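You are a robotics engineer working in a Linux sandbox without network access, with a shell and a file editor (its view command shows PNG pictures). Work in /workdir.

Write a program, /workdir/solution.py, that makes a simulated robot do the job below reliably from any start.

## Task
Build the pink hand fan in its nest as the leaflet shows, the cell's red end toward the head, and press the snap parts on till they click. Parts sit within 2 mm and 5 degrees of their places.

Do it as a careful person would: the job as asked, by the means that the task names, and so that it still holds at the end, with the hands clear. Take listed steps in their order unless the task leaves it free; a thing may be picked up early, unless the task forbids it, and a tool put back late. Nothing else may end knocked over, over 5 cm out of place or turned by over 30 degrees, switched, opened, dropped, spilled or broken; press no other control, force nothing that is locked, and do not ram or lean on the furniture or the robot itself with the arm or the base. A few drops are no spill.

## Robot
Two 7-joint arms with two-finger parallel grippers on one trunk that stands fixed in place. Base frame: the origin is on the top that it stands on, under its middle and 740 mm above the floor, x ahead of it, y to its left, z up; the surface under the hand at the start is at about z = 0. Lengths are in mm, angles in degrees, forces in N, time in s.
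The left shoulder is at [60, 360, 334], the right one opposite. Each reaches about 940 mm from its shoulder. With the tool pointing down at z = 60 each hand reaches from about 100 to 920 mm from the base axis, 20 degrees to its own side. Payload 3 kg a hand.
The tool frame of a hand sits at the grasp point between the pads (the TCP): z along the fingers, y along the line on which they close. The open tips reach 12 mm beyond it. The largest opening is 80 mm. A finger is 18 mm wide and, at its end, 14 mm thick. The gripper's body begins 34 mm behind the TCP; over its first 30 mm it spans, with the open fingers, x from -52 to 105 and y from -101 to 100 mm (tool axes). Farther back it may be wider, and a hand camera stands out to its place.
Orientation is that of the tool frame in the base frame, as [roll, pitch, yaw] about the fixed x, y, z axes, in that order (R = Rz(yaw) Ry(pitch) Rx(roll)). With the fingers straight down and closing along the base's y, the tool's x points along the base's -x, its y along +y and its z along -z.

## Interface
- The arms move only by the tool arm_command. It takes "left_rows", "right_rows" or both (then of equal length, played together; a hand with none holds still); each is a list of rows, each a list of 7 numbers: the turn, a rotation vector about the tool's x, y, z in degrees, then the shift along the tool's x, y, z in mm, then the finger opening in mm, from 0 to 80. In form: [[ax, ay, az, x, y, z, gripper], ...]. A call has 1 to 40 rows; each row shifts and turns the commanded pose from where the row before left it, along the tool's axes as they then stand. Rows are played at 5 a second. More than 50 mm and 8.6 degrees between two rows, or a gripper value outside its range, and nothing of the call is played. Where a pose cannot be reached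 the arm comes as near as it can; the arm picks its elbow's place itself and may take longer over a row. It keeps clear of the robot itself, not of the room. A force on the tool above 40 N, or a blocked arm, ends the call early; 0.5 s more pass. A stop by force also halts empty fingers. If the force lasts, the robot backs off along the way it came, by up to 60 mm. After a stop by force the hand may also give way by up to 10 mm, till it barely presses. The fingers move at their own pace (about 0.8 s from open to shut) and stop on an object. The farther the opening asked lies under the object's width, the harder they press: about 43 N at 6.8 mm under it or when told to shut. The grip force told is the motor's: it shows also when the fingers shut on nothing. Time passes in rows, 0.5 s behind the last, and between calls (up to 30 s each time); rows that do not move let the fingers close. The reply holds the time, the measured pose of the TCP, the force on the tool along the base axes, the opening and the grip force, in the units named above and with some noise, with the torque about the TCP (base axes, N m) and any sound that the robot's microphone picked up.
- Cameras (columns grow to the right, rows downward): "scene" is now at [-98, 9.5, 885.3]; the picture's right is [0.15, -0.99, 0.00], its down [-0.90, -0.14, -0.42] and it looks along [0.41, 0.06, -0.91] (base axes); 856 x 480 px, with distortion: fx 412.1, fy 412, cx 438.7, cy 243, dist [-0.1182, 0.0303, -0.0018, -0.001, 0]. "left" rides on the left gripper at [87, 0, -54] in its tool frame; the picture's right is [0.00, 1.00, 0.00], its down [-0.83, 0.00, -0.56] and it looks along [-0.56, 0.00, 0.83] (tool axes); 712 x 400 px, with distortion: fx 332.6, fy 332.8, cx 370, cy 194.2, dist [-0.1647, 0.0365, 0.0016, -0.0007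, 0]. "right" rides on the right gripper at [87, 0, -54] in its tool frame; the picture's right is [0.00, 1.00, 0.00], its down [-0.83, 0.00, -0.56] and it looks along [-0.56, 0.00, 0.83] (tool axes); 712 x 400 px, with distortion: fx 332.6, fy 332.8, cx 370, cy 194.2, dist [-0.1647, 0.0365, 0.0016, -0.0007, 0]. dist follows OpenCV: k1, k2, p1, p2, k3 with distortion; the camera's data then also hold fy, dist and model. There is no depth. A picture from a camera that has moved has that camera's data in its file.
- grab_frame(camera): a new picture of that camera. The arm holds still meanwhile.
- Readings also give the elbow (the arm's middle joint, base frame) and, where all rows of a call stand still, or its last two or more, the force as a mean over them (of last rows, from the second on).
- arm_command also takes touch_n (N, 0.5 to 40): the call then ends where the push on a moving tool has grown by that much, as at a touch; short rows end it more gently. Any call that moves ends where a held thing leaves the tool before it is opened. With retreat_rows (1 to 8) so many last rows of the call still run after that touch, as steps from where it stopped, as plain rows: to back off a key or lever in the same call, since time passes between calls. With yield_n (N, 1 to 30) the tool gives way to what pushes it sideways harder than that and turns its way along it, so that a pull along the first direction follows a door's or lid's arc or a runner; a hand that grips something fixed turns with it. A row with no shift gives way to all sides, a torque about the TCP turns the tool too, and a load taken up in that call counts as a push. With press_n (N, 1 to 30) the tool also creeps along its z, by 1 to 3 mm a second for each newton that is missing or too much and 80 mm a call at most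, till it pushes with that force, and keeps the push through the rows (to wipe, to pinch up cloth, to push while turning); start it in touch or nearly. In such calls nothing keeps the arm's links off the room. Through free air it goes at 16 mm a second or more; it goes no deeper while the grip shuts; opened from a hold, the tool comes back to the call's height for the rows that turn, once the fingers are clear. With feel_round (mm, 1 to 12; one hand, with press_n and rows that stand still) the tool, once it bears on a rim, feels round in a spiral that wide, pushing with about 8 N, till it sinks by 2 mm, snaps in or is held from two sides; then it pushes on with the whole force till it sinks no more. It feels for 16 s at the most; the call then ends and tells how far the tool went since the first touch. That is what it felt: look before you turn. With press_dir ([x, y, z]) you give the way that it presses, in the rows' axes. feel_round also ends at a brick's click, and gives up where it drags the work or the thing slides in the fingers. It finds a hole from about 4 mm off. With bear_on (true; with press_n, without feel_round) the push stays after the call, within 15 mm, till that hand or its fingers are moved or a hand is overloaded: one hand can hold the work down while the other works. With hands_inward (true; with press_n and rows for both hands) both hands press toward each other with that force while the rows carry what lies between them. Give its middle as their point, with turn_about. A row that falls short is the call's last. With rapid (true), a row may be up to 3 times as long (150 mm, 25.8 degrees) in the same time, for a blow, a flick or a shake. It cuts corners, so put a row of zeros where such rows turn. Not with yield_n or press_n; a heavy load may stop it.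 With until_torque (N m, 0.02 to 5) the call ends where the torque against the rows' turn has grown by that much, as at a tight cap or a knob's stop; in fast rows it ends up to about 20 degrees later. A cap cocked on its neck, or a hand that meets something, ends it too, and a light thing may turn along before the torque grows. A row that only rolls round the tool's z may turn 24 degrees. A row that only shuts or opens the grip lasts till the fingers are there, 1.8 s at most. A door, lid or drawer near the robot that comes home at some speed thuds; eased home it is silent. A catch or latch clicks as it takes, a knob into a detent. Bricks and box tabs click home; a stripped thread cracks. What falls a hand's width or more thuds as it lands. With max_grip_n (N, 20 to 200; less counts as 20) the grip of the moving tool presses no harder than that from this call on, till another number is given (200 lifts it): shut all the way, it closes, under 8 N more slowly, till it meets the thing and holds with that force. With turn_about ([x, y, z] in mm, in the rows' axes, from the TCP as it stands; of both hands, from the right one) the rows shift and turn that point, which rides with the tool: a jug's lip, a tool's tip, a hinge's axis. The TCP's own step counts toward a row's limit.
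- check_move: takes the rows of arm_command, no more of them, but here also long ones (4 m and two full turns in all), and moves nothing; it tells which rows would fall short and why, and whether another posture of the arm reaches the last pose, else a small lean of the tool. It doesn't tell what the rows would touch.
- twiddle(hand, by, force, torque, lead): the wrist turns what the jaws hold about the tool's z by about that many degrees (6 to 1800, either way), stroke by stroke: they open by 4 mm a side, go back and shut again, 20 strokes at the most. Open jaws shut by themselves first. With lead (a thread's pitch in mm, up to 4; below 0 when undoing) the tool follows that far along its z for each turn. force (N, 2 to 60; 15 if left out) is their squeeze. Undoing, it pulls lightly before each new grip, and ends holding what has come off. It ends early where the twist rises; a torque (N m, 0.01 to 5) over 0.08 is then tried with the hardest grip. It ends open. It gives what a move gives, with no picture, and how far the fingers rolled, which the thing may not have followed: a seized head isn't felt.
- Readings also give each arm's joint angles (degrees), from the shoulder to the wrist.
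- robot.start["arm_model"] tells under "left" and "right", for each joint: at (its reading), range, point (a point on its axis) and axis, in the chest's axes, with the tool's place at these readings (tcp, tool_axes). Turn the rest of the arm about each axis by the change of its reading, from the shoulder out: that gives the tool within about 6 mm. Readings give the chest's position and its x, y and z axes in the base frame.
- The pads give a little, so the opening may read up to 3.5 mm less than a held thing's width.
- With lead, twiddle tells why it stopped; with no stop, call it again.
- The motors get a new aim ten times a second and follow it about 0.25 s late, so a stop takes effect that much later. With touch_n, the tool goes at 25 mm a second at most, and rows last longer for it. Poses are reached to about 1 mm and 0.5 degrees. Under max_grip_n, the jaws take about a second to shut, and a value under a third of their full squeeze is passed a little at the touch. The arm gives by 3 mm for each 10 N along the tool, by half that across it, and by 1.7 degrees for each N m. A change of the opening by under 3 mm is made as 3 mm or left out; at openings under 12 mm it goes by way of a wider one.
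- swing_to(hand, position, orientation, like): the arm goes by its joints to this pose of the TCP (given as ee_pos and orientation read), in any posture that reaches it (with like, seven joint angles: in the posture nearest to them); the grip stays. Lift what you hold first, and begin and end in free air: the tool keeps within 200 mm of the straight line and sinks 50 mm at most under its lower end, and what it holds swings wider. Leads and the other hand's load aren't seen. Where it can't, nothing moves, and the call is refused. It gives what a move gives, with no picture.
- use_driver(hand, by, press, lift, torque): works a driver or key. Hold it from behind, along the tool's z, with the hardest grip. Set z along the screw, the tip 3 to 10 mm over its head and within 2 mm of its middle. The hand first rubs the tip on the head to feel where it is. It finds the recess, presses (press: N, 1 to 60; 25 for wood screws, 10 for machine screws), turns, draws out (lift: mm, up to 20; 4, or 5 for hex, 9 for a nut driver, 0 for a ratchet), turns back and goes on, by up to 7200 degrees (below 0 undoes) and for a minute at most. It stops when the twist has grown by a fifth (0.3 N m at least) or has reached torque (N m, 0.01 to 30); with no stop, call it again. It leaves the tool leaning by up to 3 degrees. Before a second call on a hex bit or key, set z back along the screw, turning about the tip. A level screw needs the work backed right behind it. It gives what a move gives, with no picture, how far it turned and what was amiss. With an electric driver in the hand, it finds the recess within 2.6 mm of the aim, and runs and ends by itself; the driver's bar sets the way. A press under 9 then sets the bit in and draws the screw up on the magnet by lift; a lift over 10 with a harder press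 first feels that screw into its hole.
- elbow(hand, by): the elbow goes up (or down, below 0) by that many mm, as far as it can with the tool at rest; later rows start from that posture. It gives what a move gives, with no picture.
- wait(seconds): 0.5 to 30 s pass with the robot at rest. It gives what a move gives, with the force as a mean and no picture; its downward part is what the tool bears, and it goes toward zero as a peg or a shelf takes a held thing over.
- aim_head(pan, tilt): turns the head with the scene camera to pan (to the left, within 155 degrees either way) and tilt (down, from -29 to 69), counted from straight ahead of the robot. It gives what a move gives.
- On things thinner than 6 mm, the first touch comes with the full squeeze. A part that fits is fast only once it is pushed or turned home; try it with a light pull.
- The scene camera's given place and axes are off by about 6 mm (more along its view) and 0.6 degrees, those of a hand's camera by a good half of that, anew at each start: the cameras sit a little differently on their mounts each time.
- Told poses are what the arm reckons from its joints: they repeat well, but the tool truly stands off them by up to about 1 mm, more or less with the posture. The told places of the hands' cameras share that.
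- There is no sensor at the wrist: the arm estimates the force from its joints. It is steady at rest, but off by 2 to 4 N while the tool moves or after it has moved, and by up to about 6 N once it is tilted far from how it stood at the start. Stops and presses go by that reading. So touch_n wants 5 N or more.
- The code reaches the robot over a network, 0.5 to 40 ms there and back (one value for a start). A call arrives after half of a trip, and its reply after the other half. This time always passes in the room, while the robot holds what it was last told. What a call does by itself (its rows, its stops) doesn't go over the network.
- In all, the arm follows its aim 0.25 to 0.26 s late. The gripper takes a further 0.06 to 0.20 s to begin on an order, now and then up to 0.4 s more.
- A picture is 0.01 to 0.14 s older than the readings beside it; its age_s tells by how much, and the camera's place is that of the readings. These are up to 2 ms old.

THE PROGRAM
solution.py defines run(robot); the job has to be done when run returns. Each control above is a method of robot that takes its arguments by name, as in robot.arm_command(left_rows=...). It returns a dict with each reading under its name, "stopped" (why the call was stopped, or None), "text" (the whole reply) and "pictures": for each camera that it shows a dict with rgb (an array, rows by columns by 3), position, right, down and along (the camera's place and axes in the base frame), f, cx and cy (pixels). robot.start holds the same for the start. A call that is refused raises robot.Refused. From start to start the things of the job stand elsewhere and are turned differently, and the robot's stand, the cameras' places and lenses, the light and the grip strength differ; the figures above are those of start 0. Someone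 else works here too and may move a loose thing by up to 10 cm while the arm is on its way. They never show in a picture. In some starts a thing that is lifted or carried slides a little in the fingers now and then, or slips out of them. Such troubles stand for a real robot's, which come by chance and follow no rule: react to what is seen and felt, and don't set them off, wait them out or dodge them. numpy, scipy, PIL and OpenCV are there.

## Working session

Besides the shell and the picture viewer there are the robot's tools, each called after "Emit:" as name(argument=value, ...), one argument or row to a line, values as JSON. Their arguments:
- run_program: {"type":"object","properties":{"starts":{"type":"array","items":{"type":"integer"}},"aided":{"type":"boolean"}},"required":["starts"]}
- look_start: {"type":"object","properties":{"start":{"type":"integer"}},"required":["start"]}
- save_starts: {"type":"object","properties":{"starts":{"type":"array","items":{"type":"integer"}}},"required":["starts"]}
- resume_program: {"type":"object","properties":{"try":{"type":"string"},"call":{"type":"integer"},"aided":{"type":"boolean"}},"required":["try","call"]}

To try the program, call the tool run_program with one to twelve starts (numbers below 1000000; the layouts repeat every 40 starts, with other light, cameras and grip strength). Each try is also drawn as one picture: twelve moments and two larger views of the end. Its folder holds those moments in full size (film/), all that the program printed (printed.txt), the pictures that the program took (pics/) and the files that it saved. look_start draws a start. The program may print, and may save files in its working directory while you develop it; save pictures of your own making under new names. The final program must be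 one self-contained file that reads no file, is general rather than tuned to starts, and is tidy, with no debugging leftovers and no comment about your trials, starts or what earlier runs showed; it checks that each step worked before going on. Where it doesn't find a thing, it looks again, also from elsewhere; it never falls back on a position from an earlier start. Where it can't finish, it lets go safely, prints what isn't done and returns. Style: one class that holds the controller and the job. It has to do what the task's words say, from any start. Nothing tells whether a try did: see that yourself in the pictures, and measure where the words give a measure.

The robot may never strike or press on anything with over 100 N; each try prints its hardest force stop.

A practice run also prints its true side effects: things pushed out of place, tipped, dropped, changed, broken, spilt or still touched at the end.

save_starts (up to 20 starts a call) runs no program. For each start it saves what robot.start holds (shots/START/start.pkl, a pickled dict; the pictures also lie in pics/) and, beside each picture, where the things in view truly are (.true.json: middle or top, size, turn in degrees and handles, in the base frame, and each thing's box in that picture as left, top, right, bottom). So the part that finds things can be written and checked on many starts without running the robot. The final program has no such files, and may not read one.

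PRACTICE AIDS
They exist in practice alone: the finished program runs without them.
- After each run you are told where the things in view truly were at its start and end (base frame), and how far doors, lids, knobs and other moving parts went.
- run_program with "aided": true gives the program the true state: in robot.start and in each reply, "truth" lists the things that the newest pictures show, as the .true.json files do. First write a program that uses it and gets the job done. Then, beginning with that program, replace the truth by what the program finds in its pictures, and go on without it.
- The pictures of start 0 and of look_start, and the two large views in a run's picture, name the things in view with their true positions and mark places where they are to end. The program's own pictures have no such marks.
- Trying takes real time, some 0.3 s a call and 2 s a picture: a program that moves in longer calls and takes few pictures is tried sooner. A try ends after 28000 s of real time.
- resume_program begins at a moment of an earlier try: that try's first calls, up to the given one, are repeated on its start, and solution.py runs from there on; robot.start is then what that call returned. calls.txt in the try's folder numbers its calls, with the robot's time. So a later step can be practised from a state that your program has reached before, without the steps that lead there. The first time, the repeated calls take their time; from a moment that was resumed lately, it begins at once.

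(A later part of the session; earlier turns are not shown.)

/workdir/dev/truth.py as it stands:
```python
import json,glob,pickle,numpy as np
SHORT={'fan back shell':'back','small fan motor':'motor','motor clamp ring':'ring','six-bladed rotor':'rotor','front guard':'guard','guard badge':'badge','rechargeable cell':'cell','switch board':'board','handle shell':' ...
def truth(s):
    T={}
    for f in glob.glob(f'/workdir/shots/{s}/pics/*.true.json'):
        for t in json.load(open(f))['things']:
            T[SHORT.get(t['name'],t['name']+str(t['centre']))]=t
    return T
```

View /workdir/runs/031_start125/film.png

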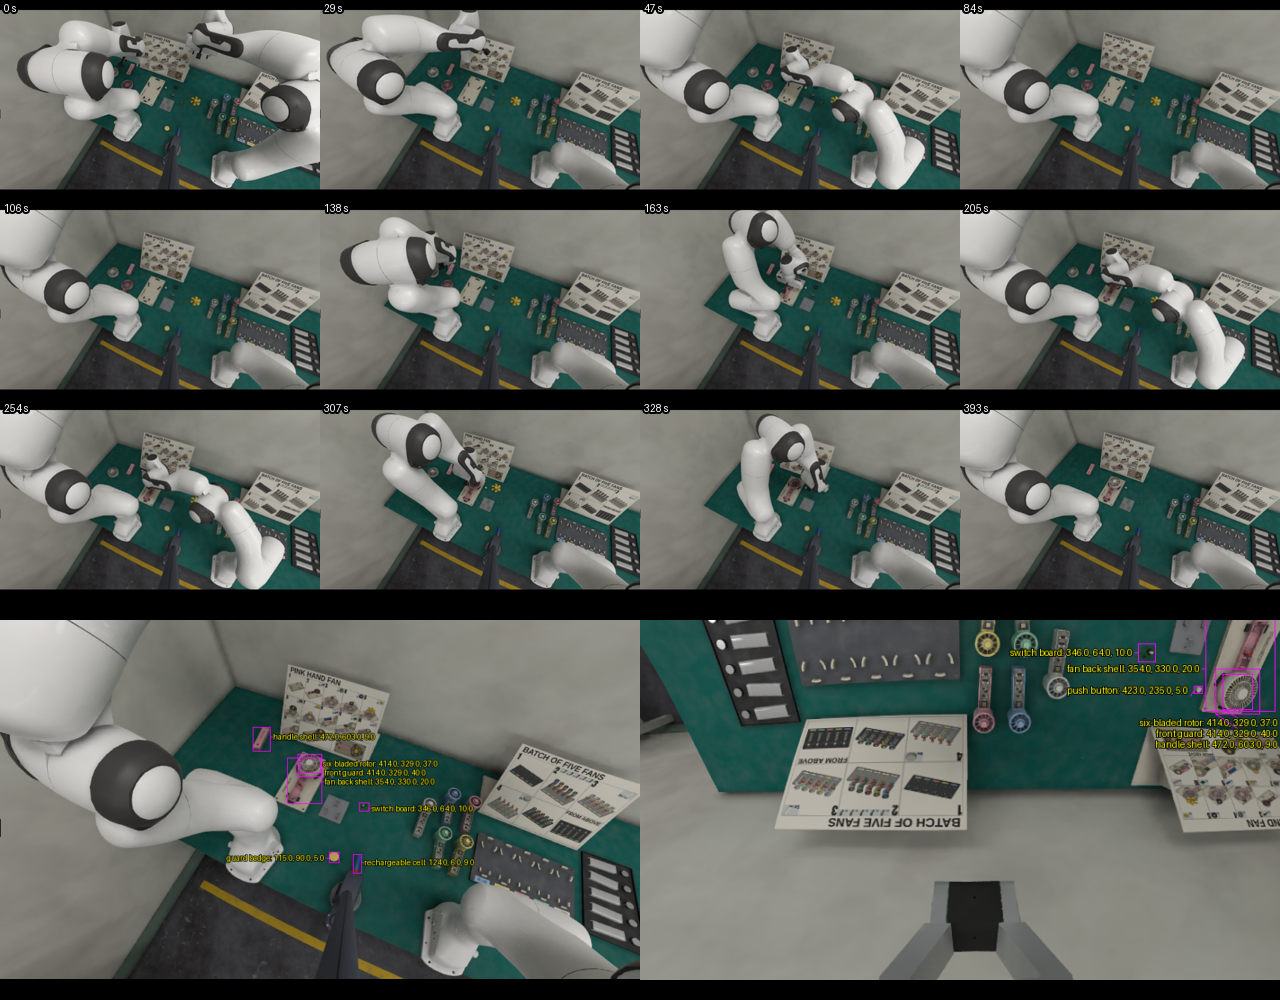

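Emit:
run_program(
  starts=[200,202,203,208,211,212,215,216,218,219,220,222],
  aided=true,
)

```text
start 200: the program ran to its end; ended at 543 s after 429 calls; force stops 0; side effects: none; picture: runs/032_start200/film.png
truly, at the start (base frame, mm): fan back shell middle [221.0, 248.0, 10.0], turned -90.0 degrees; small fan motor middle [367.0, -139.0, 13.0], turned 31.0 degrees; switch board middle [151.0, 32.0, 10.0], turned -8.0 degrees; motor clamp ring middle [340.0, -82.0, 5.0], turned 143.0 degrees; six-bladed rotor middle [338.0, -265.0, 7.0], turned 21.0 degrees; front guard middle [406.0, 361.0, 16.0], turned -105.0 degrees; guard badge middle [140.0, -240.0, 5.0], turned 80.0 degrees; rechargeable cell middle [262.0, -23.0, 9.0], turned 106.0 degrees; handle shell middle [277.0, 399.0, 9.0], turned -19.0 degrees; push button middle [208.0, -196.0, 5.0], turned -66.0 degrees; hand fan leaflet middle [560.0, 47.0, 133.0], turned -89.0 degrees; unfinished fan middle [331.0, -413.0, 34.0], turned -93.0 degrees; unfinished fan middle [416.0, -498.0, 34.0], turned -87.0 degrees; cell rest middle [238.0, -85.0, 9.0], turned -90.0 degrees
truly, at the end (base frame, mm): fan back shell middle [303.0, 80.0, 20.0], turned -90.0 degrees; switch board middle [291.0, 80.0, 34.0], turned -91.0 degrees; motor clamp ring middle [363.0, 79.0, 24.0], turned 162.0 degrees; six-bladed rotor middle [363.0, 79.0, 37.0], turned 90.0 degrees; front guard middle [363.0, 79.0, 40.0], turned -144.0 degrees; guard badge middle [363.0, 79.0, 53.0], turned -166.0 degrees; handle shell middle [255.0, 80.0, 29.0], turned -90.0 degrees; push button middle [295.0, 80.0, 43.0], turned -66.0 degrees
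The fan is built.
real 678 cpu 75

start 202: the program ran to its end; ended at 513 s after 412 calls; force stops 0; side effects: none; picture: runs/032_start202/film.png
truly, at the start (base frame, mm): fan back shell middle [349.0, 194.0, 10.0], turned 86.0 degrees; small fan motor middle [406.0, -166.0, 13.0], turned -104.0 degrees; switch board middle [423.0, -291.0, 10.0], turned 19.0 degrees; motor clamp ring middle [465.0, -138.0, 5.0], turned 31.0 degrees; six-bladed rotor middle [242.0, -289.0, 7.0], turned -57.0 degrees; front guard middle [234.0, 328.0, 16.0], turned 68.0 degrees; guard badge middle [174.0, -123.0, 5.0], turned 18.0 degrees; rechargeable cell middle [331.0, -30.0, 19.0], turned 167.0 degrees; handle shell middle [554.0, 366.0, 9.0], turned -55.0 degrees; push button middle [475.0, -237.0, 5.0], turned 84.0 degrees; hand fan leaflet middle [619.0, 21.0, 133.0], turned -91.0 degrees; unfinished fan middle [381.0, -463.0, 34.0], turned -93.0 degrees; unfinished fan middle [466.0, -547.0, 34.0], turned -87.0 degrees; unfinished fan middle [466.0, -628.0, 34.0], turned -92.0 degrees; cell rest middle [288.0, -135.0, 9.0], turned -90.0 degrees
truly, at the end (base frame, mm): fan back shell middle [353.0, 31.0, 20.0], turned -90.0 degrees; six-bladed rotor middle [413.0, 30.0, 37.0], turned 29.0 degrees; front guard middle [413.0, 31.0, 40.0], turned -72.0 degrees; guard badge middle [413.0, 31.0, 53.0], turned 98.0 degrees; rechargeable cell middle [287.0, 30.0, 25.0], turned -90.0 degrees; handle shell middle [304.0, 31.0, 29.0], turned -90.0 degrees; push button middle [346.0, 30.0, 42.0], turned 64.0 degrees
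The fan is built.
real 608 cpu 53

start 203: the program ran to its end; ended at 522 s after 424 calls; force stops 0; side effects: none; picture: runs/032_start203/film.png
truly, at the start (base frame, mm): fan back shell middle [366.0, 215.0, 10.0], turned -85.0 degrees; small fan motor middle [104.0, -220.0, 13.0], turned -98.0 degrees; switch board middle [257.0, -257.0, 10.0], turned -152.0 degrees; motor clamp ring middle [423.0, -329.0, 5.0], turned 14.0 degrees; six-bladed rotor middle [295.0, -319.0, 7.0], turned -110.0 degrees; front guard middle [538.0, 393.0, 16.0], turned -160.0 degrees; guard badge middle [407.0, -227.0, 5.0], turned 151.0 degrees; rechargeable cell middle [396.0, 26.0, 19.0], turned -65.0 degrees; handle shell middle [361.0, 375.0, 9.0], turned -18.0 degrees; push button middle [455.0, -107.0, 5.0], turned -35.0 degrees; hand fan leaflet middle [610.0, 54.0, 133.0], turned -88.0 degrees; cell rest middle [288.0, -135.0, 9.0], turned -90.0 degrees; unfinished fan middle [381.0, -463.0, 34.0], turned -93.0 degrees; unfinished fan middle [466.0, -547.0, 34.0], turned -87.0 degrees
truly, at the end (base frame, mm): fan back shell middle [354.0, 30.0, 20.0], turned -90.0 degrees; switch board middle [342.0, 30.0, 34.0], turned -90.0 degrees; motor clamp ring middle [414.0, 30.0, 24.0], turned 14.0 degrees; six-bladed rotor middle [413.0, 30.0, 37.0], turned -29.0 degrees; front guard middle [414.0, 30.0, 40.0], turned 160.0 degrees; guard badge middle [414.0, 30.0, 53.0], turned 171.0 degrees; handle shell middle [305.0, 30.0, 29.0], turned -90.0 degrees; push button middle [346.0, 30.0, 43.0], turned -15.0 degrees
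The fan is built.
real 639 cpu 62

start 208: the program ran to its end; ended at 528 s after 436 calls; force stops 0; side effects: none; picture: runs/032_start208/film.png
truly, at the start (base frame, mm): fan back shell middle [328.0, 114.0, 10.0], turned -102.0 degrees; small fan motor middle [380.0, -349.0, 13.0], turned 98.0 degrees; switch board middle [452.0, -212.0, 10.0], turned -141.0 degrees; motor clamp ring middle [149.0, -139.0, 5.0], turned 32.0 degrees; six-bladed rotor middle [492.0, -431.0, 7.0], turned 73.0 degrees; front guard middle [517.0, 266.0, 16.0], turned -135.0 degrees; guard badge middle [178.0, -234.0, 5.0], turned 38.0 degrees; rechargeable cell middle [474.0, -119.0, 19.0], turned 167.0 degrees; handle shell middle [221.0, 278.0, 9.0], turned -156.0 degrees; push button middle [383.0, -215.0, 5.0], turned -61.0 degrees; hand fan leaflet middle [627.0, -70.0, 133.0], turned -90.0 degrees; unfinished fan middle [381.0, -563.0, 34.0], turned -93.0 degrees; unfinished fan middle [466.0, -648.0, 34.0], turned -87.0 degrees; cell rest middle [288.0, -235.0, 9.0], turned -90.0 degrees; unfinished fan middle [291.0, -649.0, 34.0], turned -85.0 degrees; unfinished fan middle [466.0, -728.0, 34.0], turned -92.0 degrees
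truly, at the end (base frame, mm): fan back shell middle [353.0, -71.0, 20.0], turned -90.0 degrees; switch board middle [341.0, -71.0, 34.0], turned -91.0 degrees; motor clamp ring middle [413.0, -71.0, 24.0], turned 103.0 degrees; six-bladed rotor middle [413.0, -71.0, 37.0], turned 90.0 degrees; front guard middle [413.0, -71.0, 40.0], turned -115.0 degrees; guard badge middle [413.0, -71.0, 53.0], turned 138.0 degrees; rechargeable cell middle [287.0, -71.0, 24.0], turned -90.0 degrees; handle shell middle [305.0, -71.0, 29.0], turned -90.0 degrees; push button middle [345.0, -71.0, 43.0], turned 159.0 degrees
The fan is built.
real 670 cpu 65

start 211: the program ran to its end; ended at 543 s after 427 calls; force stops 0; side effects: none; picture: runs/032_start211/film.png
truly, at the start (base frame, mm): fan back shell middle [373.0, 203.0, 10.0], turned -93.0 degrees; small fan motor middle [383.0, -315.0, 13.0], turned 179.0 degrees; switch board middle [350.0, -260.0, 10.0], turned 112.0 degrees; motor clamp ring middle [340.0, -230.0, 5.0], turned -40.0 degrees; six-bladed rotor middle [125.0, -150.0, 7.0], turned 29.0 degrees; front guard middle [456.0, 390.0, 16.0], turned -167.0 degrees; guard badge middle [217.0, -302.0, 5.0], turned 60.0 degrees; rechargeable cell middle [346.0, -10.0, 19.0], turned -162.0 degrees; handle shell middle [308.0, 384.0, 9.0], turned -175.0 degrees; push button middle [485.0, -213.0, 5.0], turned -158.0 degrees; hand fan leaflet middle [613.0, 30.0, 133.0], turned -92.0 degrees; unfinished fan middle [381.0, -463.0, 34.0], turned -93.0 degrees; unfinished fan middle [466.0, -547.0, 34.0], turned -87.0 degrees; cell rest middle [288.0, -135.0, 9.0], turned -90.0 degrees; unfinished fan middle [466.0, -628.0, 34.0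], turned -92.0 degrees; unfinished fan middle [291.0, -549.0, 34.0], turned -85.0 degrees
truly, at the end (base frame, mm): fan back shell middle [353.0, 30.0, 20.0], turned -90.0 degrees; switch board middle [341.0, 30.0, 34.0], turned -89.0 degrees; six-bladed rotor middle [413.0, 30.0, 37.0], turned 92.0 degrees; front guard middle [413.0, 30.0, 40.0], turned 129.0 degrees; guard badge middle [413.0, 30.0, 53.0], turned -153.0 degrees; rechargeable cell middle [287.0, 30.0, 24.0], turned -90.0 degrees; handle shell middle [305.0, 30.0, 29.0], turned -90.0 degrees; push button middle [507.0, -158.0, 7.0], turned -96.0 degrees
Stopped: the push button can't be reached. Not fitted: push button.
real 669 cpu 84

start 212: the program ran to its end; ended at 524 s after 426 calls; force stops 1, the hardest at 40 N; side effects: none; picture: runs/032_start212/film.png
truly, at the start (base frame, mm): fan back shell middle [364.0, 71.0, 10.0], turned -107.0 degrees; small fan motor middle [459.0, -219.0, 13.0], turned 113.0 degrees; switch board middle [487.0, -373.0, 10.0], turned 88.0 degrees; motor clamp ring middle [276.0, -334.0, 5.0], turned -137.0 degrees; six-bladed rotor middle [570.0, -372.0, 7.0], turned -121.0 degrees; front guard middle [407.0, 220.0, 16.0], turned -97.0 degrees; guard badge middle [416.0, -363.0, 5.0], turned 106.0 degrees; rechargeable cell middle [104.0, -165.0, 9.0], turned -29.0 degrees; handle shell middle [233.0, 255.0, 9.0], turned 73.0 degrees; push button middle [315.0, -434.0, 5.0], turned 48.0 degrees; hand fan leaflet middle [627.0, -70.0, 133.0], turned -90.0 degrees; unfinished fan middle [381.0, -563.0, 34.0], turned -93.0 degrees; unfinished fan middle [466.0, -648.0, 34.0], turned -87.0 degrees; unfinished fan middle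 [291.0, -649.0, 34.0], turned -85.0 degrees; cell rest middle [288.0, -235.0, 9.0], turned -90.0 degrees; unfinished fan middle [466.0, -728.0, 34.0], turned -92.0 degrees
truly, at the end (base frame, mm): fan back shell middle [354.0, -69.0, 20.0], turned -90.0 degrees; six-bladed rotor middle [414.0, -69.0, 37.0], turned -149.0 degrees; front guard middle [414.0, -69.0, 40.0], turned -157.0 degrees; guard badge middle [414.0, -69.0, 53.0], turned 146.0 degrees; rechargeable cell middle [288.0, -69.0, 25.0], turned -90.0 degrees; handle shell middle [305.0, -69.0, 29.0], turned -90.0 degrees; push button middle [346.0, -69.0, 43.0], turned -11.0 degrees
The fan is built.
real 645 cpu 61

start 215: the program ran to its end; ended at 522 s after 434 calls; force stops 0; side effects: none; picture: runs/032_start215/film.png
truly, at the start (base frame, mm): fan back shell middle [354.0, 202.0, 10.0], turned -72.0 degrees; small fan motor middle [177.0, -11.0, 13.0], turned -102.0 degrees; switch board middle [474.0, -227.0, 10.0], turned 118.0 degrees; motor clamp ring middle [498.0, -296.0, 5.0], turned 95.0 degrees; six-bladed rotor middle [127.0, -233.0, 7.0], turned 5.0 degrees; front guard middle [590.0, 398.0, 16.0], turned -133.0 degrees; guard badge middle [359.0, -223.0, 5.0], turned -113.0 degrees; rechargeable cell middle [410.0, 44.0, 19.0], turned 96.0 degrees; handle shell middle [375.0, 362.0, 9.0], turned -180.0 degrees; push button middle [452.0, -114.0, 5.0], turned -137.0 degrees; hand fan leaflet middle [607.0, 40.0, 133.0], turned -86.0 degrees; unfinished fan middle [381.0, -463.0, 34.0], turned -93.0 degrees; unfinished fan middle [466.0, -547.0, 34.0], turned -87.0 degrees; unfinished fan middle [466.0, -628.0, 34.0], turned -92.0 degrees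; unfinished fan middle [291.0, -549.0, 34.0], turned -85.0 degrees; cell rest middle [288.0, -135.0, 9.0], turned -90.0 degrees
truly, at the end (base frame, mm): fan back shell middle [354.0, 31.0, 20.0], turned -90.0 degrees; switch board middle [342.0, 31.0, 34.0], turned -89.0 degrees; motor clamp ring middle [414.0, 31.0, 24.0], turned 135.0 degrees; six-bladed rotor middle [413.0, 30.0, 37.0], turned 150.0 degrees; front guard middle [414.0, 31.0, 40.0], turned -173.0 degrees; guard badge middle [414.0, 31.0, 53.0], turned -93.0 degrees; rechargeable cell middle [288.0, 30.0, 24.0], turned -90.0 degrees; handle shell middle [305.0, 31.0, 29.0], turned -90.0 degrees; push button middle [346.0, 31.0, 43.0], turned -117.0 degrees
The fan is built.
real 624 cpu 59

start 216: the program ran to its end; ended at 297 s after 367 calls; force stops 0; side effects: none; picture: runs/032_start216/film.png
truly, at the start (base frame, mm): fan back shell middle [362.0, 55.0, 10.0], turned -96.0 degrees; small fan motor middle [311.0, -335.0, 13.0], turned -90.0 degrees; switch board middle [200.0, -8.0, 10.0], turned 129.0 degrees; motor clamp ring middle [92.0, -185.0, 5.0], turned -179.0 degrees; six-bladed rotor middle [361.0, -415.0, 7.0], turned -96.0 degrees; front guard middle [432.0, 252.0, 16.0], turned -131.0 degrees; guard badge middle [487.0, -323.0, 5.0], turned -94.0 degrees; rechargeable cell middle [423.0, -217.0, 9.0], turned -126.0 degrees; handle shell middle [188.0, 200.0, 9.0], turned -168.0 degrees; push button middle [180.0, -89.0, 5.0], turned -146.0 degrees; hand fan leaflet middle [627.0, -70.0, 133.0], turned -90.0 degrees; unfinished fan middle [381.0, -563.0, 34.0], turned -93.0 degrees; cell rest middle [288.0, -235.0, 9.0], turned -90.0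 degrees; unfinished fan middle [466.0, -647.0, 34.0], turned -87.0 degrees; unfinished fan middle [291.0, -649.0, 34.0], turned -85.0 degrees
truly, at the end (base frame, mm): fan back shell middle [354.0, -70.0, 20.0], turned -90.0 degrees; small fan motor middle [414.0, -71.0, 25.0], turned -10.0 degrees; switch board middle [200.0, -8.0, 10.0], turned 129.0 degrees; motor clamp ring middle [414.0, -70.0, 24.0], turned -54.0 degrees; six-bladed rotor middle [361.0, -415.0, 7.0], turned -96.0 degrees; front guard middle [432.0, 252.0, 16.0], turned -131.0 degrees; guard badge middle [487.0, -323.0, 5.0], turned -94.0 degrees; rechargeable cell middle [423.0, -217.0, 9.0], turned -126.0 degrees; handle shell middle [188.0, 200.0, 9.0], turned -168.0 degrees; push button middle [180.0, -89.0, 5.0], turned -146.0 degrees
Stopped: the rotor can't be reached. Not fitted: rotor, front guard, badge, cell, switch board, handle shell, push button.
real 373 cpu 49

start 218: the program ran to its end; ended at 553 s after 449 calls; force stops 0; side effects: none; picture: runs/032_start218/film.png
truly, at the start (base frame, mm): fan back shell middle [513.0, 301.0, 10.0], turned 26.0 degrees; small fan motor middle [415.0, -170.0, 13.0], turned -100.0 degrees; switch board middle [310.0, -355.0, 10.0], turned -134.0 degrees; six-bladed rotor middle [499.0, -385.0, 7.0], turned 152.0 degrees; front guard middle [315.0, 312.0, 16.0], turned -98.0 degrees; guard badge middle [424.0, -279.0, 5.0], turned 8.0 degrees; rechargeable cell middle [322.0, -446.0, 9.0], turned -16.0 degrees; handle shell middle [155.0, -123.0, 9.0], turned -170.0 degrees; push button middle [410.0, -392.0, 5.0], turned 124.0 degrees; unfinished fan middle [381.0, -563.0, 34.0], turned -93.0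 degrees; hand fan leaflet middle [627.0, -70.0, 133.0], turned -90.0 degrees; unfinished fan middle [466.0, -647.0, 34.0], turned -87.0 degrees; unfinished fan middle [291.0, -649.0, 34.0], turned -85.0 degrees; unfinished fan middle [466.0, -728.0, 34.0], turned -92.0 degrees; unfinished fan middle [291.0, -722.0, 34.0], turned -94.0 degrees; cell rest middle [288.0, -235.0, 9.0], turned -90.0 degrees
truly, at the end (base frame, mm): fan back shell middle [354.0, -70.0, 20.0], turned -90.0 degrees; six-bladed rotor middle [413.0, -70.0, 37.0], turned -148.0 degrees; front guard middle [414.0, -70.0, 40.0], turned -138.0 degrees; guard badge middle [414.0, -70.0, 53.0], turned 33.0 degrees; rechargeable cell middle [288.0, -70.0, 24.0], turned -90.0 degrees; handle shell middle [305.0, -70.0, 29.0], turned -90.0 degrees; push button middle [346.0, -71.0, 43.0], turned 124.0 degrees
The fan is built.
real 687 cpu 73

start 219: the program ran to its end; ended at 547 s after 445 calls; force stops 0; side effects: none; picture: runs/032_start219/film.png
truly, at the start (base frame, mm): fan back shell middle [356.0, 191.0, 10.0], turned -90.0 degrees; small fan motor middle [196.0, 54.0, 13.0], turned 171.0 degrees; switch board middle [387.0, -139.0, 13.0], turned -71.0 degrees; motor clamp ring middle [244.0, -352.0, 5.0], turned 130.0 degrees; six-bladed rotor middle [433.0, -346.0, 7.0], turned 17.0 degrees; front guard middle [604.0, 365.0, 16.0], turned -96.0 degrees; guard badge middle [227.0, -164.0, 5.0], turned -111.0 degrees; rechargeable cell middle [262.0, -21.0, 19.0], turned -140.0 degrees; handle shell middle [420.0, 353.0, 9.0], turned 22.0 degrees; push button middle [466.0, -183.0, 5.0], turned 17.0 degrees; hand fan leaflet middle [598.0, -32.0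, 133.0], turned -89.0 degrees; cell rest middle [327.0, -116.0, 9.0], turned -91.0 degrees; unfinished fan middle [381.0, -463.0, 34.0], turned -93.0 degrees; unfinished fan middle [466.0, -548.0, 34.0], turned -87.0 degrees
truly, at the end (base frame, mm): fan back shell middle [354.0, 30.0, 20.0], turned -90.0 degrees; switch board middle [342.0, 30.0, 34.0], turned -90.0 degrees; motor clamp ring middle [414.0, 30.0, 24.0], turned -90.0 degrees; six-bladed rotor middle [414.0, 30.0, 37.0], turned 30.0 degrees; front guard middle [414.0, 30.0, 40.0], turned -97.0 degrees; guard badge middle [414.0, 30.0, 53.0], turned -71.0 degrees; handle shell middle [305.0, 30.0, 29.0], turned -90.0 degrees; push button middle [346.0, 30.0, 43.0], turned 8.0 degrees
The fan is built.
real 669 cpu 67

start 220: the program ran to its end; ended at 643 s after 491 calls; force stops 0; side effects: none; picture: runs/032_start220/film.png
truly, at the start (base frame, mm): fan back shell middle [319.0, 152.0, 10.0], turned -94.0 degrees; small fan motor middle [118.0, -174.0, 13.0], turned -112.0 degrees; switch board middle [345.0, -116.0, 10.0], turned 83.0 degrees; motor clamp ring middle [380.0, -180.0, 5.0], turned 97.0 degrees; six-bladed rotor middle [335.0, -390.0, 7.0], turned 110.0 degrees; front guard middle [380.0, 350.0, 16.0], turned -14.0 degrees; guard badge middle [519.0, -299.0, 5.0], turned 118.0 degrees; rechargeable cell middle [385.0, -249.0, 9.0], turned -27.0 degrees; handle shell middle [189.0, 291.0, 9.0], turned 180.0 degrees; push button middle [152.0, -297.0, 5.0], turned -110.0 degrees; hand fan leaflet middle [577.0, -20.0, 133.0], turned -90.0 degrees; unfinished fan middle [331.0, -513.0, 34.0], turned -93.0 degrees; cell rest middle [238.0,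 -185.0, 9.0], turned -90.0 degrees; unfinished fan middle [416.0, -597.0, 34.0], turned -87.0 degrees
truly, at the end (base frame, mm): fan back shell middle [304.0, -20.0, 20.0], turned -90.0 degrees; switch board middle [291.0, -20.0, 34.0], turned -90.0 degrees; motor clamp ring middle [364.0, -20.0, 24.0], turned 116.0 degrees; six-bladed rotor middle [364.0, -20.0, 37.0], turned 150.0 degrees; front guard middle [364.0, -20.0, 40.0], turned -76.0 degrees; guard badge middle [364.0, -20.0, 53.0], turned 37.0 degrees; handle shell middle [255.0, -20.0, 29.0], turned -90.0 degrees; push button middle [295.0, -20.0, 43.0], turned -24.0 degrees
The fan is built.
real 756 cpu 81

start 222: the program ran to its end; ended at 506 s after 394 calls; force stops 0; side effects: none; picture: runs/032_start222/film.png
truly, at the start (base frame, mm): fan back shell middle [379.0, 176.0, 10.0], turned -84.0 degrees; small fan motor middle [194.0, -5.0, 13.0], turned 111.0 degrees; switch board middle [341.0, -333.0, 10.0], turned 46.0 degrees; motor clamp ring middle [156.0, -156.0, 5.0], turned 75.0 degrees; six-bladed rotor middle [474.0, -228.0, 7.0], turned -79.0 degrees; front guard middle [241.0, 363.0, 16.0], turned -143.0 degrees; guard badge middle [298.0, -341.0, 5.0], turned 56.0 degrees; rechargeable cell middle [426.0, -112.0, 9.0], turned 109.0 degrees; handle shell middle [176.0, 179.0, 9.0], turned -7.0 degrees; push button middle [296.0, -64.0, 5.0], turned 166.0 degrees; hand fan leaflet middle [617.0, 68.0, 133.0], turned -89.0 degrees; unfinished fan middle [381.0, -463.0, 34.0], turned -93.0 degrees; unfinished fan middle [466.0, -547.0, 34.0], turned -87.0 degrees; unfinished fan middle [466.0, -628.0, 34.0], turned -92.0 degrees; unfinished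 fan middle [291.0, -549.0, 34.0], turned -85.0 degrees
truly, at the end (base frame, mm): fan back shell middle [354.0, 30.0, 20.0], turned -90.0 degrees; switch board middle [341.0, 30.0, 34.0], turned -89.0 degrees; six-bladed rotor middle [414.0, 29.0, 37.0], turned -90.0 degrees; front guard middle [414.0, 30.0, 40.0], turned 77.0 degrees; guard badge middle [414.0, 30.0, 53.0], turned 76.0 degrees; rechargeable cell middle [288.0, 30.0, 24.0], turned -90.0 degrees; handle shell middle [305.0, 30.0, 29.0], turned -90.0 degrees; push button middle [345.0, 30.0, 43.0], turned 85.0 degrees
The fan is built.
real 625 cpu 55
```

```bash
cd /workdir; grep -A40 "===== push button" runs/032_start211/log.txt | cut -c1-200; echo; grep -A40 "===== rotor" runs/032_start216/log.txt | cut -c1-200
```

```text
===== push button 356 471.9
 grip push button ('right', 77, 'direct', 30, -180, 0, '', '', '', [20, 16, 0, 146, 0, 17, -161]) 0.3
 fit push button [ 485.34 -213.96    0.  ] 0 tilt 0 1.0 46
 grip push button ('right', 86, 'direct', 30, 180, 0, '', '', '', [19, 17, 0, 146, 0, 17, -161]) 0.2
 gripped [ 0.03  0.05 -0.16  0.  ] ('TRUE', [-0.6, -0.9, 9.5], 0, -68)
 take True 370 13.9 42.0
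  swing right [346.  30. 102.] [ 53.  14.   1. 141.  -1.  26.  55.] [ -22.  -28.   -1.   13.    0.   14. -122.] stopped (right hand): the held thing left the tool; the commanded pose is now the measur
  HEARD thud 372
  STOP 372 swing_to stopped (right hand): the held thing left the tool; the commanded pose is now the measured one
 insert False ([497.0, -160.0, 8.0], [-2.0, 17.0], -85.0, 90)
 grip push button ('right', 42, 'direct', 30, 98, 0, '', '', '', [30, 12, 1, 155, -1, 13, -67]) 0.9
 fit push button [ 494.49 -159.39    5.34] 1 tilt 35 0.96 48
 grip push button ('right', 740, 'aside', 24, 5, 22, '', '', '', [58, 22, -28, 155, 0, -14, 29]) 1.6
 fit push button [ 496.65 -161.53    5.  ] 3 tilt 17 1.0 48
 grip push button ('right', 585, 'aside', 30, -6, 28, '', '', '', [72, 28, -33, 155, 21, -19, 29]) 2.3
 take False 389 30.0 0.0
 grip push button ('right', 716, 'aside', 30, -5, 33, '', '', '', [77, 34, -36, 156, 18, -25, 37]) 2.9
 fit push button [ 509.53 -160.34    5.  ] 1 tilt 29 0.89 42
 grip push button None 1.5
 fit push button [ 505.32 -158.64    3.39] 1 tilt 26 1.0 48
 grip push button None 1.6
 fit push button [ 505.04 -158.56    4.52] -3 tilt 23 1.0 50
 grip push button None 1.4
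 fit push button [ 505.37 -158.66    3.85] 1 tilt 24 1.0 48
 grip push button None 1.5
Stopped: the push button can't be reached. Not fitted: push button.
real 669 cpu 84

===== rotor 162 224.1
 grip rotor ('right', 242, 'direct', 40, 34, 0, '', '', '', [-104, 22, 76, 165, -69, 23, 3]) 0.7
  REFUSED swing_to right [ 362. -415.   70.] [-29, -40, 36, 145, -11, 88, -2] [-104, 22, 76, 165, -69, 23, 3] it found no way there; nothing
  REFUSED swing_to right [ 362. -415.   70.] [-63, -8, 52, 155, -41, 57, 1] [-104, 22, 76, 165, -69, 23, 3] it found no way there; nothing
  REFUSED swing_to right [ 362. -415.   70.] [-80, 6, 60, 160, -54, 39, 2] [-104, 22, 76, 165, -69, 23, 3] it found no way there; nothing
  REFUSED swing_to right [ 362. -415.   70.] [-89, 12, 65, 163, -59, 29, 1] [-104, 22, 76, 165, -69, 23, 3] it found no way there; nothing
  REFUSED swing_to right [ 351. -445.   63.] [-89, 12, 65, 163, -59, 29, 1] [-96, 16, 71, 164, -61, 29, 1] it found no way there; nothing
  REFUSED swing_to right [ 362. -415.   70.] [-29, -40, 35, 145, -11, 88, -2] [-104, 22, 76, 165, -69, 23, 3] it found no way there; nothing
  REFUSED swing_to right [ 362. -415.   70.] [-63, -8, 52, 155, -40, 56, 1] [-104, 22, 76, 165, -69, 23, 3] it found no way there; nothing
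  REFUSED swing_to right [ 362. -415.   70.] [-79, 6, 59, 160, -53, 39, 1] [-104, 22, 76, 165, -69, 23, 3] it found no way there; nothing
  REFUSED swing_to right [ 362. -415.   70.] [-92, 14, 68, 163, -61, 31, 2] [-104, 22, 76, 165, -69, 23, 3] it found no way there; nothing
 grip rotor ('right', 192, 'direct', 40, 54, 0, '', '', '', [-104, 22, 76, 165, -69, 23, -17]) 0.7
  REFUSED swing_to right [ 362. -415.   70.] [-92, 14, 68, 163, -61, 31, 2] [-104, 22, 76, 165, -69, 23, -17] it found no way there; nothing
  REFUSED swing_to right [ 353. -434.   62.] [-92, 14, 68, 163, -61, 31, 2] [-98, 18, 72, 164, -65, 27, -8] it found no way there; nothing
  REFUSED swing_to right [ 354. -435.   65.] [-92, 14, 68, 163, -61, 31, 2] [-100, 18, 74, 164, -63, 27, -9] it found no way there; nothing
  REFUSED swing_to right [ 362. -415.   70.] [-29, -40, 35, 145, -11, 88, -2] [-104, 22, 76, 165, -69, 23, -17] it found no way there; nothing
  REFUSED swing_to right [ 362. -415.   70.] [-64, -8, 53, 155, -40, 56, -9] [-104, 22, 76, 165, -69, 23, -17] it found no way there; nothing
  REFUSED swing_to right [ 362. -415.   70.] [-80, 6, 61, 160, -54, 39, -14] [-104, 22, 76, 165, -69, 23, -17] it found no way there; nothing
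  REFUSED swing_to right [ 362. -415.   70.] [-89, 12, 65, 163, -59, 30, -17] [-104, 22, 76, 165, -69, 23, -17] it found no way there; nothing
 grip rotor ('right', 197, 'direct', 40, 74, 0, '', '', '', [-104, 22, 76, 165, -69, 23, -37]) 0.6
  REFUSED swing_to right [ 362. -415.   70.] [-89, 12, 65, 163, -59, 29, -17] [-104, 22, 76, 165, -69, 23, -37] it found no way there; nothing
  REFUSED swing_to right [ 352. -435.   61.] [-89, 12, 65, 163, -59, 29, -17] [-97, 17, 70, 164, -64, 26, -27] it found no way there; nothing
  REFUSED swing_to right [ 351. -445.   64.] [-89, 12, 65, 163, -59, 29, -17] [-96, 15, 71, 164, -60, 28, -23] it found no way there; nothing
  REFUSED swing_to right [ 362. -415.   70.] [-86, 11, 62, 163, -56, 28, -1] [-104, 22, 76, 165, -69, 23, -37] it found no way there; nothing
  REFUSED swing_to right [ 351. -434.   60.] [-86, 11, 62, 163, -56, 28, -1] [-95, 16, 69, 164, -62, 26, -19] it found no way there; nothing
  REFUSED swing_to right [ 349. -444.   59.] [-86, 11, 62, 163, -56, 28, -1] [-90, 14, 66, 164, -59, 27, -10] it found no way there; nothing
 grip rotor ('right', 198, 'direct', 40, 14, 0, '', '', '', [-104, 22, 76, 165, -69, 23, 23]) 0.7
  REFUSED swing_to right [ 362. -415.   70.] [-86, 11, 62, 163, -56, 28, -1] [-104, 22, 76, 165, -69, 23, 23] it found no way there; nothing
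  REFUSED swing_to right [ 351. -434.   60.] [-86, 11, 62, 163, -56, 28, -1] [-95, 16, 69, 164, -62, 26, 11] it found no way there; nothing
  REFUSED swing_to right [ 358. -425.   68.] [-86, 11, 62, 163, -56, 28, -1] [-102, 19, 75, 165, -63, 24, 15] it found no way there; nothing
  REFUSED swing_to right [ 351. -445.   63.] [-86, 11, 62, 163, -56, 28, -1] [-93, 13, 69, 164, -57, 27, 3] it found no way there; nothing
  REFUSED swing_to right [ 355. -435.   66.] [-86, 11, 62, 163, -56, 28, -1] [-99, 16, 73, 164, -60, 26, 9] it found no way there; nothing
  REFUSED swing_to right [ 362. -415.   70.] [-86, 11, 62, 163, -57, 28, -19] [-104, 22, 76, 165, -69, 23, 23] it found no way there; nothing
  REFUSED swing_to right [ 351. -434.   60.] [-86, 11, 62, 163, -57, 28, -19] [-95, 17, 69, 164, -63, 26, 2] it found no way there; nothing
  REFUSED swing_to right [ 349. -445.   59.] [-86, 11, 62, 163, -57, 28, -19] [-90, 14, 66, 164, -60, 27, -8] it found no way there; nothing
 grip rotor ('right', 203, 'direct', 40, 94, 0, '', '', '', [-104, 22, 76, 165, -69, 23, -57]) 0.6
  REFUSED swing_to right [ 362. -415.   70.] [-86, 11, 62, 163, -57, 28, -18] [-104, 22, 76, 165, -69, 23, -57] it found no way there; nothing
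  REFUSED swing_to right [ 352. -434.   60.] [-86, 11, 62, 163, -57, 28, -18] [-95, 17, 69, 164, -63, 26, -38] it found no way there; nothing
  REFUSED swing_to right [ 349. -444.   59.] [-86, 11, 62, 163, -57, 28, -18] [-90, 14, 66, 164, -60, 27, -28] it found no way there; nothing
  REFUSED swing_to right [ 358. -425.   68.] [-86, 11, 62, 163, -57, 28, -18] [-102, 19, 75, 165, -64, 25, -49] it found no way there; nothing
  REFUSED swing_to right [ 351. -439.   61.] [-86, 11, 62, 163, -57, 28, -18] [-94, 15, 69, 164, -60, 27, -34] it found no way there; nothing
```

```bash
cd /workdir; sed -n 1,200p runs/032_start216/log.txt | grep -v REFUSED | cut -c1-170 | tail -42; cat dev/lib.py; cat dev/tools.py | head -60; ls runs/032_start216/pics | tail -8;  ls runs/032_start211/pics | tail -16
```

```text
 grip motor ('left', 146, 'direct', 39, -80, 0, '', '', '', [69, 53, 2, 77, -2, 50, -9]) 1.1
 fit motor [ 312.34 -334.84   -0.  ] 0 tilt 0 0.98 156
 grip motor ('left', 94, 'direct', 39, -80, 0, '', '', '', [69, 53, 2, 76, -2, 50, -9]) 1.3
 gripped [ 0.17  0.28 -0.35  0.  ] ('TRUE', [0.1, -0.7, 5.9], 1, 79)
 take True 94 22.7 33.2
 slide True [-0.  0. -0.] [0.67 0.67 0.67 0.67] ('TRUE', [0.6, 0.3, 5.8], 1, 79)
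 fan [-0.25 -0.2  -0.05 -0.05] [-0.35  0.25 -0.05]
 lower 0.0 [[0.0, 0.1, -0.2], [-0.3, 0.3, -0.3], [0.0, 0.1, 3.0]] [-1.4  1.2  1.8] 102
 press False -0.1/4 -0.1/6 -0.1/8 -0.1/13 -0.1/15 -0.1/17 -0.1/7 [0.04 0.32]
 insert True ([413.0, -70.0, 25.0], [13.0, 38.0], -11.0, 0)
===== clamp ring 111 156.7
 grip clamp ring ('left', 478, 'aside', 49, -120, 12, '', '', '', [66, 26, 17, 136, 0, 10, -39]) 2.0
 fit clamp ring [  91.72 -186.2    -0.01] 0 tilt 0 0.95 114
 grip clamp ring ('left', 455, 'aside', 49, -120, 12, '', '', '', [67, 26, 17, 135, 0, 10, -39]) 1.5
 take True 122 32.9 32.8
 handy? clamp ring [ 189. -144.] -135 ('left', 33, np.True_)
 lower 0.3 [[-0.2, -0.0, 0.5], [-0.6, -0.0, -0.3], [-0.2, -0.1, 8.3]] [-0.8  1.7  1.6] 128
 aside clamp ring True [ 188.72 -144.44 -134.86]
 grip clamp ring ('left', 40, 'direct', 49, -135, 0, '', '', '', [75, 24, 0, 133, 0, 24, -59]) 1.2
 fit clamp ring [ 189.35 -144.28   -0.01] 0 tilt 0 0.92 110
 grip clamp ring ('left', 28, 'direct', 49, -140, 0, '', '', '', [77, 24, -1, 133, 1, 24, -65]) 0.7
 gripped [-0.16  0.27  0.55 -0.  ] ('TRUE', [0.6, -0.2, 8.7], 0, 36)
 take True 143 33.0 32.6
 slide True [ 0.  0. -0.] [0.59 0.59 0.59 0.59] ('TRUE', [0.3, 0.8, 9.0], 0, 37)
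 fan [-0.17  0.01 -0.04 -0.01] [0.06 0.12 0.02]
 lower 1.0 [[0.2, 0.2, 0.2], [0.1, 0.4, -0.0], [0.5, -0.1, 4.0]] [0.  0.5 0.7] 151
 press True 0.9/2 0.9/5 0.7/8 0.7/10 0.7/13 0.6/15 0.6/18 -0.4/17 -0.3/7 [ 0.66 -0.84]
 insert True ([414.0, -70.0, 24.0], [19.0, 29.0], -54.0, 0)
===== rotor 162 224.1
 grip rotor ('right', 242, 'direct', 40, 34, 0, '', '', '', [-104, 22, 76, 165, -69, 23, 3]) 0.7
 grip rotor ('right', 192, 'direct', 40, 54, 0, '', '', '', [-104, 22, 76, 165, -69, 23, -17]) 0.7
 grip rotor ('right', 197, 'direct', 40, 74, 0, '', '', '', [-104, 22, 76, 165, -69, 23, -37]) 0.6
 grip rotor ('right', 198, 'direct', 40, 14, 0, '', '', '', [-104, 22, 76, 165, -69, 23, 23]) 0.7
 grip rotor ('right', 203, 'direct', 40, 94, 0, '', '', '', [-104, 22, 76, 165, -69, 23, -57]) 0.6
 grip rotor ('right', 196, 'direct', 40, -6, 0, '', '', '', [-104, 22, 76, 165, -69, 23, 43]) 0.6
 grip rotor ('right', 200, 'direct', 40, 114, 0, '', '', '', [-104, 22, 76, 165, -69, 23, -77]) 0.6
 grip rotor ('right', 205, 'direct', 40, 134, 0, '', '', '', [-104, 22, 76, 165, -69, 23, -97]) 0.6
 grip rotor ('right', 211, 'direct', 40, 154, 0, '', '', '', [-104, 22, 76, 165, -69, 23, -117]) 0.5
 grip rotor ('right', 208, 'direct', 40, 174, 0, '', '', '', [-104, 22, 76, 165, -69, 23, -137]) 0.5
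 grip rotor ('right', 214, 'direct', 40, -166, 0, '', '', '', [-104, 22, 76, 165, -69, 23, -157]) 0.5
 grip rotor ('right', 219, 'direct', 40, -26, 0, '', '', '', [-104, 22, 76, 165, -69, 23, 63]) 0.5
 grip rotor ('right', 219, 'direct', 40, -46, 0, '', '', '', [-104, 22, 76, 165, -69, 23, 83]) 0.4
import glob,pickle,json,sys,time
for _f in sorted(glob.glob('/workdir/dev/src/*.py')): exec(compile(open(_f).read(),_f,'exec'))
exec(open('/workdir/dev/tools.py').read())
from truth import *
np.set_printoptions(suppress=True,linewidth=200,precision=2)
def show(im,gain=1.0): return np.clip(im[...,::-1]*gain,0,255).astype('u1').copy()
def overlay(view,model,pose,size=400,reach=2.5,gain=1.0,pad=12):
    pc=inv(view.pose)@pose; point,pix,nrm,w=find_edges(view,model,pc,reach); q=project(view,placed(pc,point))
    if not len(q): return np.zeros((size,size,3),'u1')
    c=(q.max(0)+q.min(0))/2; r=(q.max(0)-q.min(0)).max()/2+pad; sc=size/(2*r)
    M=np.array([[-sc,0,size/2+sc*c[0]],[0,-sc,size/2+sc*c[1]]])
    im=cv2.warpAffine(show(view.rgb,gain),M,(size,size),flags=cv2.INTER_CUBIC)
    f=lambda u:tuple(int(round(v)) for v in M@[u[0],u[1],1])
    for a,b,k in zip(q,pix,w):
        if k>0: cv2.line(im,f(a),f(b),(0,0,255),1)
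        cv2.circle(im,f(a),1,(255,255,0) if k>.3 else (255,0,255),-1)
    return im
def sheet(ims,n,path='/workdir/pics/a.png'):
    ims=list(ims)+[0*ims[0]]*(-len(ims)%n); cv2.imwrite(path,np.vstack([np.hstack(ims[i:i+n]) for i in range(0,len(ims),n)]))
def six(T): return np.r_[T[:3,3],turn_vector(T)]
def startview(s,cam='scene',gain=1.3):
    d=pickle.load(open(f'/workdir/shots/{s}/start.pkl','rb')); p=d['pictures'][cam]
    R=Rotation.from_matrix(np.array([p['right'],p['down'],p['along']]).T).as_matrix()
    v=SimpleNamespace(camera=cam,pose=pose_of(p['position'],R),rgb=p['rgb'].astype('f4')*gain,focal=np.array([p['f'],p['fy']]),centre=np.array([p['cx'],p['cy']]),dist=p['dist'],covers=[],busy=False)
    if cam!='scene': v.covers=posed(inv(v.pose)@pose_of(d[cam+'_ee_pos'],Rotation.from_euler('xyz',d[cam+'_orientation'],degrees=True).as_matrix()),finger_bodies(80))
    return v
def upright(im): return np.ascontiguousarray(im[::-1,::-1])
NM={'back shell':'back','motor':'motor','clamp ring':'ring','rotor':'rotor','front guard':'guard','badge':'badge','cell':'cell','switch board':'board','handle shell':'handle','push button':'button','cell rest':'rest'}
CX={'back shell':-60,'switch board':-4}
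def load(run):
    S=pickle.load(open(glob.glob(f'/workdir/runs/{run}*/shots.pkl')[0],'rb'))
    return [SimpleNamespace(**{'busy':False,**s,'rgb':s['rgb'].astype('f4')}) for s in S]
def load_rigid(run):
    S=load(run)
    for side in SIDES:
        V=[v for v in S if v.camera==side]
        if len(V)<3: continue
        off=np.mean([(v.pose@inv(v.mount))[:3,3]-placed(v.tool,(86.6,0,-53.6)) for v in V],0)*(1,1,0)
        M=[inv(v.tool)@shift(*-off)@v.pose@inv(v.mount) for v in V]
        m=pose_of(np.mean([k[:3,3] for k in M],0),Rotation.from_matrix([k[:3,:3] for k in M]).mean().as_matrix())
        for v in V:
            v.pose=v.tool@m@v.mount; v.off=off; v.covers=posed(inv(v.pose)@v.tool,finger_bodies(v.w))
    return S
def wire(im,v,b,col,M):
    c=b.corners; n=len(c)//2
    for i in range(n):
        for p,q in ((c[i],c[(i+1)%n]),(c[n+i],c[n+(i+1)%n]))+(((c[i],c[n+i]),) if n<6 else ()):
            pts=placed(inv(v.pose),np.linspace(p,q,20)); ok=in_sight(v,pts,-200)
            if ok.sum()>1: cv2.polylines(im,[(project(v,pts[ok])@M[:,:2].T+M[:,2]).astype(np.int32)],False,col,1)
def crop(v,P,half,size,gain=1.2,bodies=()):
    p=placed(inv(v.pose),P); c=project(v,p); sc=size/(2*half*v.focal[0]/p[2])*(1 if v.camera=='scene' else -1)
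    M=np.array([[sc,0,size/2-sc*c[0]],[0,sc,size/2-sc*c[1]]]); im=cv2.warpAffine(show(v.rgb,gain),M,(size,size),flags=cv2.INTER_CUBIC)
    for b in bodies: wire(im,v,b,(0,255,255),M)
    return im
144_left.json
144_left.png
168_left.json
168_left.png
177_left.json
177_left.png
182_left.json
182_left.png
423_right.json
423_right.png
431_right.json
431_right.png
440_right.json
440_right.png
445_right.json
445_right.png
459_right.json
459_right.png
462_right.json
462_right.png
465_right.json
465_right.png
468_right.json
468_right.png
```

```bash
cd /workdir; cat dev/src/20_arm*
```

```text
# ---------------------------------------------------------------- the arms

SIDES = ("left", "right")
SHOULDER = {"left": np.array([60.0, 360, 334]), "right": np.array([60.0, -360, 334])}
SENSE = {"left": np.array([-1.0, 1, -1, 1, -1, 1, -1]), "right": np.ones(7)}
LINKS = np.array([[0, 0, 0], [0, 0, 0], [82.5, 0, 316], [-82.5, 0, 384], [0, 0, 0], [-88, 0, 0], [0, 0, 207]])
LOWEST = np.array([-164.0, -99, -164, 6, -164, -33, -209])
HIGHEST = np.array([164.0, 99, 164, 174, 164, 179, 119])
PARKED = np.array([0.0, -35, 0, 100, 0, 115, 0])
DOWN = turn(1, 180)         # fingers down, hand camera on the side of -x
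TIP = 12.2                  # from the TCP to the fingertips
EYE = np.array([87.0, 0, -54])
GAZE = np.array([-0.562, 0, 0.827])


def link_frames(side, joints):
    """Origin and axes of the seven links and of the tool, for an array of postures."""
    joints = np.asarray(joints, float) * SENSE[side]
    origin, axes, frames = SHOULDER[side] + 0 * joints[..., :3], np.eye(3), []
    for i, link in enumerate(LINKS):
        axes = axes @ spin(2 - i % 2, joints[..., i])
        frames.append((origin, axes))
        origin = origin + axes @ link
    return frames + [(origin, axes)]


def tool_at(side, joints):
    return pose_of(*link_frames(side, joints)[7])


def postures(side, pose, margin=4.0):
    """All postures that reach a pose, found in closed form for a row of angles of the last joint."""
    q7 = np.arange(LOWEST[6], HIGHEST[6], 2.0) * SENSE[side][6]
    hand = pose[:3, :3] @ spin(2, -q7)
    wrist = pose[:3, 3] - LINKS[6, 2] * pose[:3, 2] - LINKS[5, 0] * hand[:, :, 0]
    back = np.einsum("nji,nj->ni", hand, SHOULDER[side] - wrist)
    upper, lower = norm(LINKS[2]), norm(LINKS[3])
    crook = np.arcsin(LINKS[2, 0] / upper) - np.arcsin(LINKS[3, 0] / lower)
    found = []
    with np.errstate(invalid="ignore"):
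        q4 = np.degrees(np.arccos(((back ** 2).sum(1) - upper ** 2 - lower ** 2) / (2 * upper * lower)) + crook)
        span = -(spin(1, -q4) @ LINKS[2] + LINKS[3])
        roll = np.degrees(np.arcsin(-back[:, 1] / span[:, 0]))
    for q5 in (roll, wrapped(180 - roll)):
        q6 = np.arctan2(span[:, 0] * np.cos(np.radians(q5)), span[:, 2]) - np.arctan2(back[:, 0], back[:, 2])
        q6 = wrapped(np.degrees(q6) - 90) + 90
        arm = hand @ spin(1, -q6) @ spin(2, -q5) @ spin(1, -q4)
        for sign in (1, -1):
            q1 = np.arctan2(sign * arm[:, 1, 2], sign * arm[:, 0, 2])
            q2 = sign * np.arccos(np.clip(arm[:, 2, 2], -1, 1))
            q3 = np.arctan2(sign * arm[:, 2, 1], -sign * arm[:, 2, 0])
            found.append(np.c_[np.degrees(np.c_[q1, q2, q3]), q4, q5, q6, q7] * SENSE[side])
    found = np.concatenate(found)
    return found[((found > LOWEST + margin) & (found < HIGHEST - margin)).all(1)]


def strain(joints):
    """How awkward postures are: near a limit, with the elbow swung aside or with the wrist turned over."""
    room = np.minimum(joints - LOWEST, HIGHEST - joints)
    swivel = np.abs(joints[..., 2]) * (0.3 + np.abs(joints[..., 1]) / 60)
    return 4 * np.clip(12 - room, 0, None).sum(-1) + swivel + 0.5 * np.abs(joints[..., 4])


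def balls(xs, ys, zs, radius):
    return np.array([[x, y, z, radius] for x in xs for y in ys for z in zs], float)


def finger_balls(opening):
    """The fingers as balls (x, y, z, radius) in the tool frame."""
    half = opening / 2
    one = np.r_[balls((-6, 0, 6), (half + 3, half + 11), (TIP - 3, 0), 3), balls((-4, 4), (half + 17,), (-14,), 7),
                balls((-4, 4), (half + 30,), (-30,), 9)]
    return np.r_[one, one * (1, -1, 1, 1)]


# The gripper's body, the block at its back, the hand camera on its stalk, and the wrist.
HAND_BALLS = np.r_[balls((-9, 9), np.linspace(-92, 92, 11), (-45,), 11), balls((0,), np.linspace(-74, 74, 7), (-72,), 31),
                   balls((0,), (-84, 84), (-112,), 20), balls((-50.5,), (-16.5, 16.5), (-46.5, -79.5), 2),
                   balls((-35,), (0,), (-63,), 17), balls((93.5,), (-12, 12), (-50.5,), 2), balls((107,), (-12, 12), (-68,), 2),
                   balls((89,), (0,), (-68,), 17), balls((58,), (0,), (-80,), 14),
                   balls((0,), (0,), (-125, -165, -205, -245), 52)]


def arm_balls(side, joints, in_tool):
    """The arm from the elbow on, and the given balls of the tool frame, for an array of postures."""
    frames = link_frames(side, joints)
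    elbow, wrist, (tcp, axes) = frames[3][0], frames[5][0], frames[7]
    across = 45 * frames[4][1][..., 1]
    links = [elbow + share * (wrist - elbow) for share in np.linspace(0, 1, 7)] + [wrist + across, wrist - across]
    centres = np.concatenate([np.stack(links, -2), tcp[..., None, :] + in_tool[:, :3] @ axes.swapaxes(-1, -2)], -2)
    return centres, np.r_[85, np.full(8, 65), in_tool[:, 3]]


def clearance(centres, radii, bodies):
    """The gap from each ball to the nearest of some convex bodies, up to 40 mm."""
    gap = np.full(centres.shape[:-1], 40.0)
    reach = np.broadcast_to(radii, gap.shape)
    for body in bodies:
        near = centres[..., 2] - reach < body.corners[:, 2].max() + 40
        distance = (centres[near] @ body.planes[:, :3].T + body.planes[:, 3]).max(1)
        gap[near] = np.minimum(gap[near], distance - reach[near])
    return gap


def way_stations(side, start, goal):
    """Postures through which an arm may go from one to another: raised ones on the way, and drawn-in ones."""
    stations, ends = [], [tool_at(side, start)[:3, 3], tool_at(side, goal)[:3, 3]]
    for share in (0, 0.25, 0.5, 0.75, 1):
        between = start + share * (goal - start)
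        for rise in (0, 40, 100, 220):
            position = ends[0] + share * (ends[1] - ends[0]) + (0, 0, rise)
            found = postures(side, pose_of(position, tool_at(side, between)[:3, :3]))
            if len(found):
                stations.append(found[np.abs(found - between).sum(1).argmin()])
    shapes = [PARKED, PARKED + (0, 0, 0, 25, 0, -35, 0)]
    for radius, height in ((330, 130), (360, 240), (400, 380), (520, 150), (520, 380)):
        found = postures(side, shift(*SHOULDER[side][:2]) @ shift(radius, 0, height) @ DOWN)
        shapes.append(found[strain(found).argmin()])
    for shape in shapes:
        for q1 in (start[0] + start[2], goal[0] + goal[2], (start[0] + start[2] + goal[0] + goal[2]) / 2, 0):
            stations += [np.r_[np.clip(q1, -150, 150), shape[1:6], q7] for q7 in (start[6], goal[6])]
    return np.array(stations)
```

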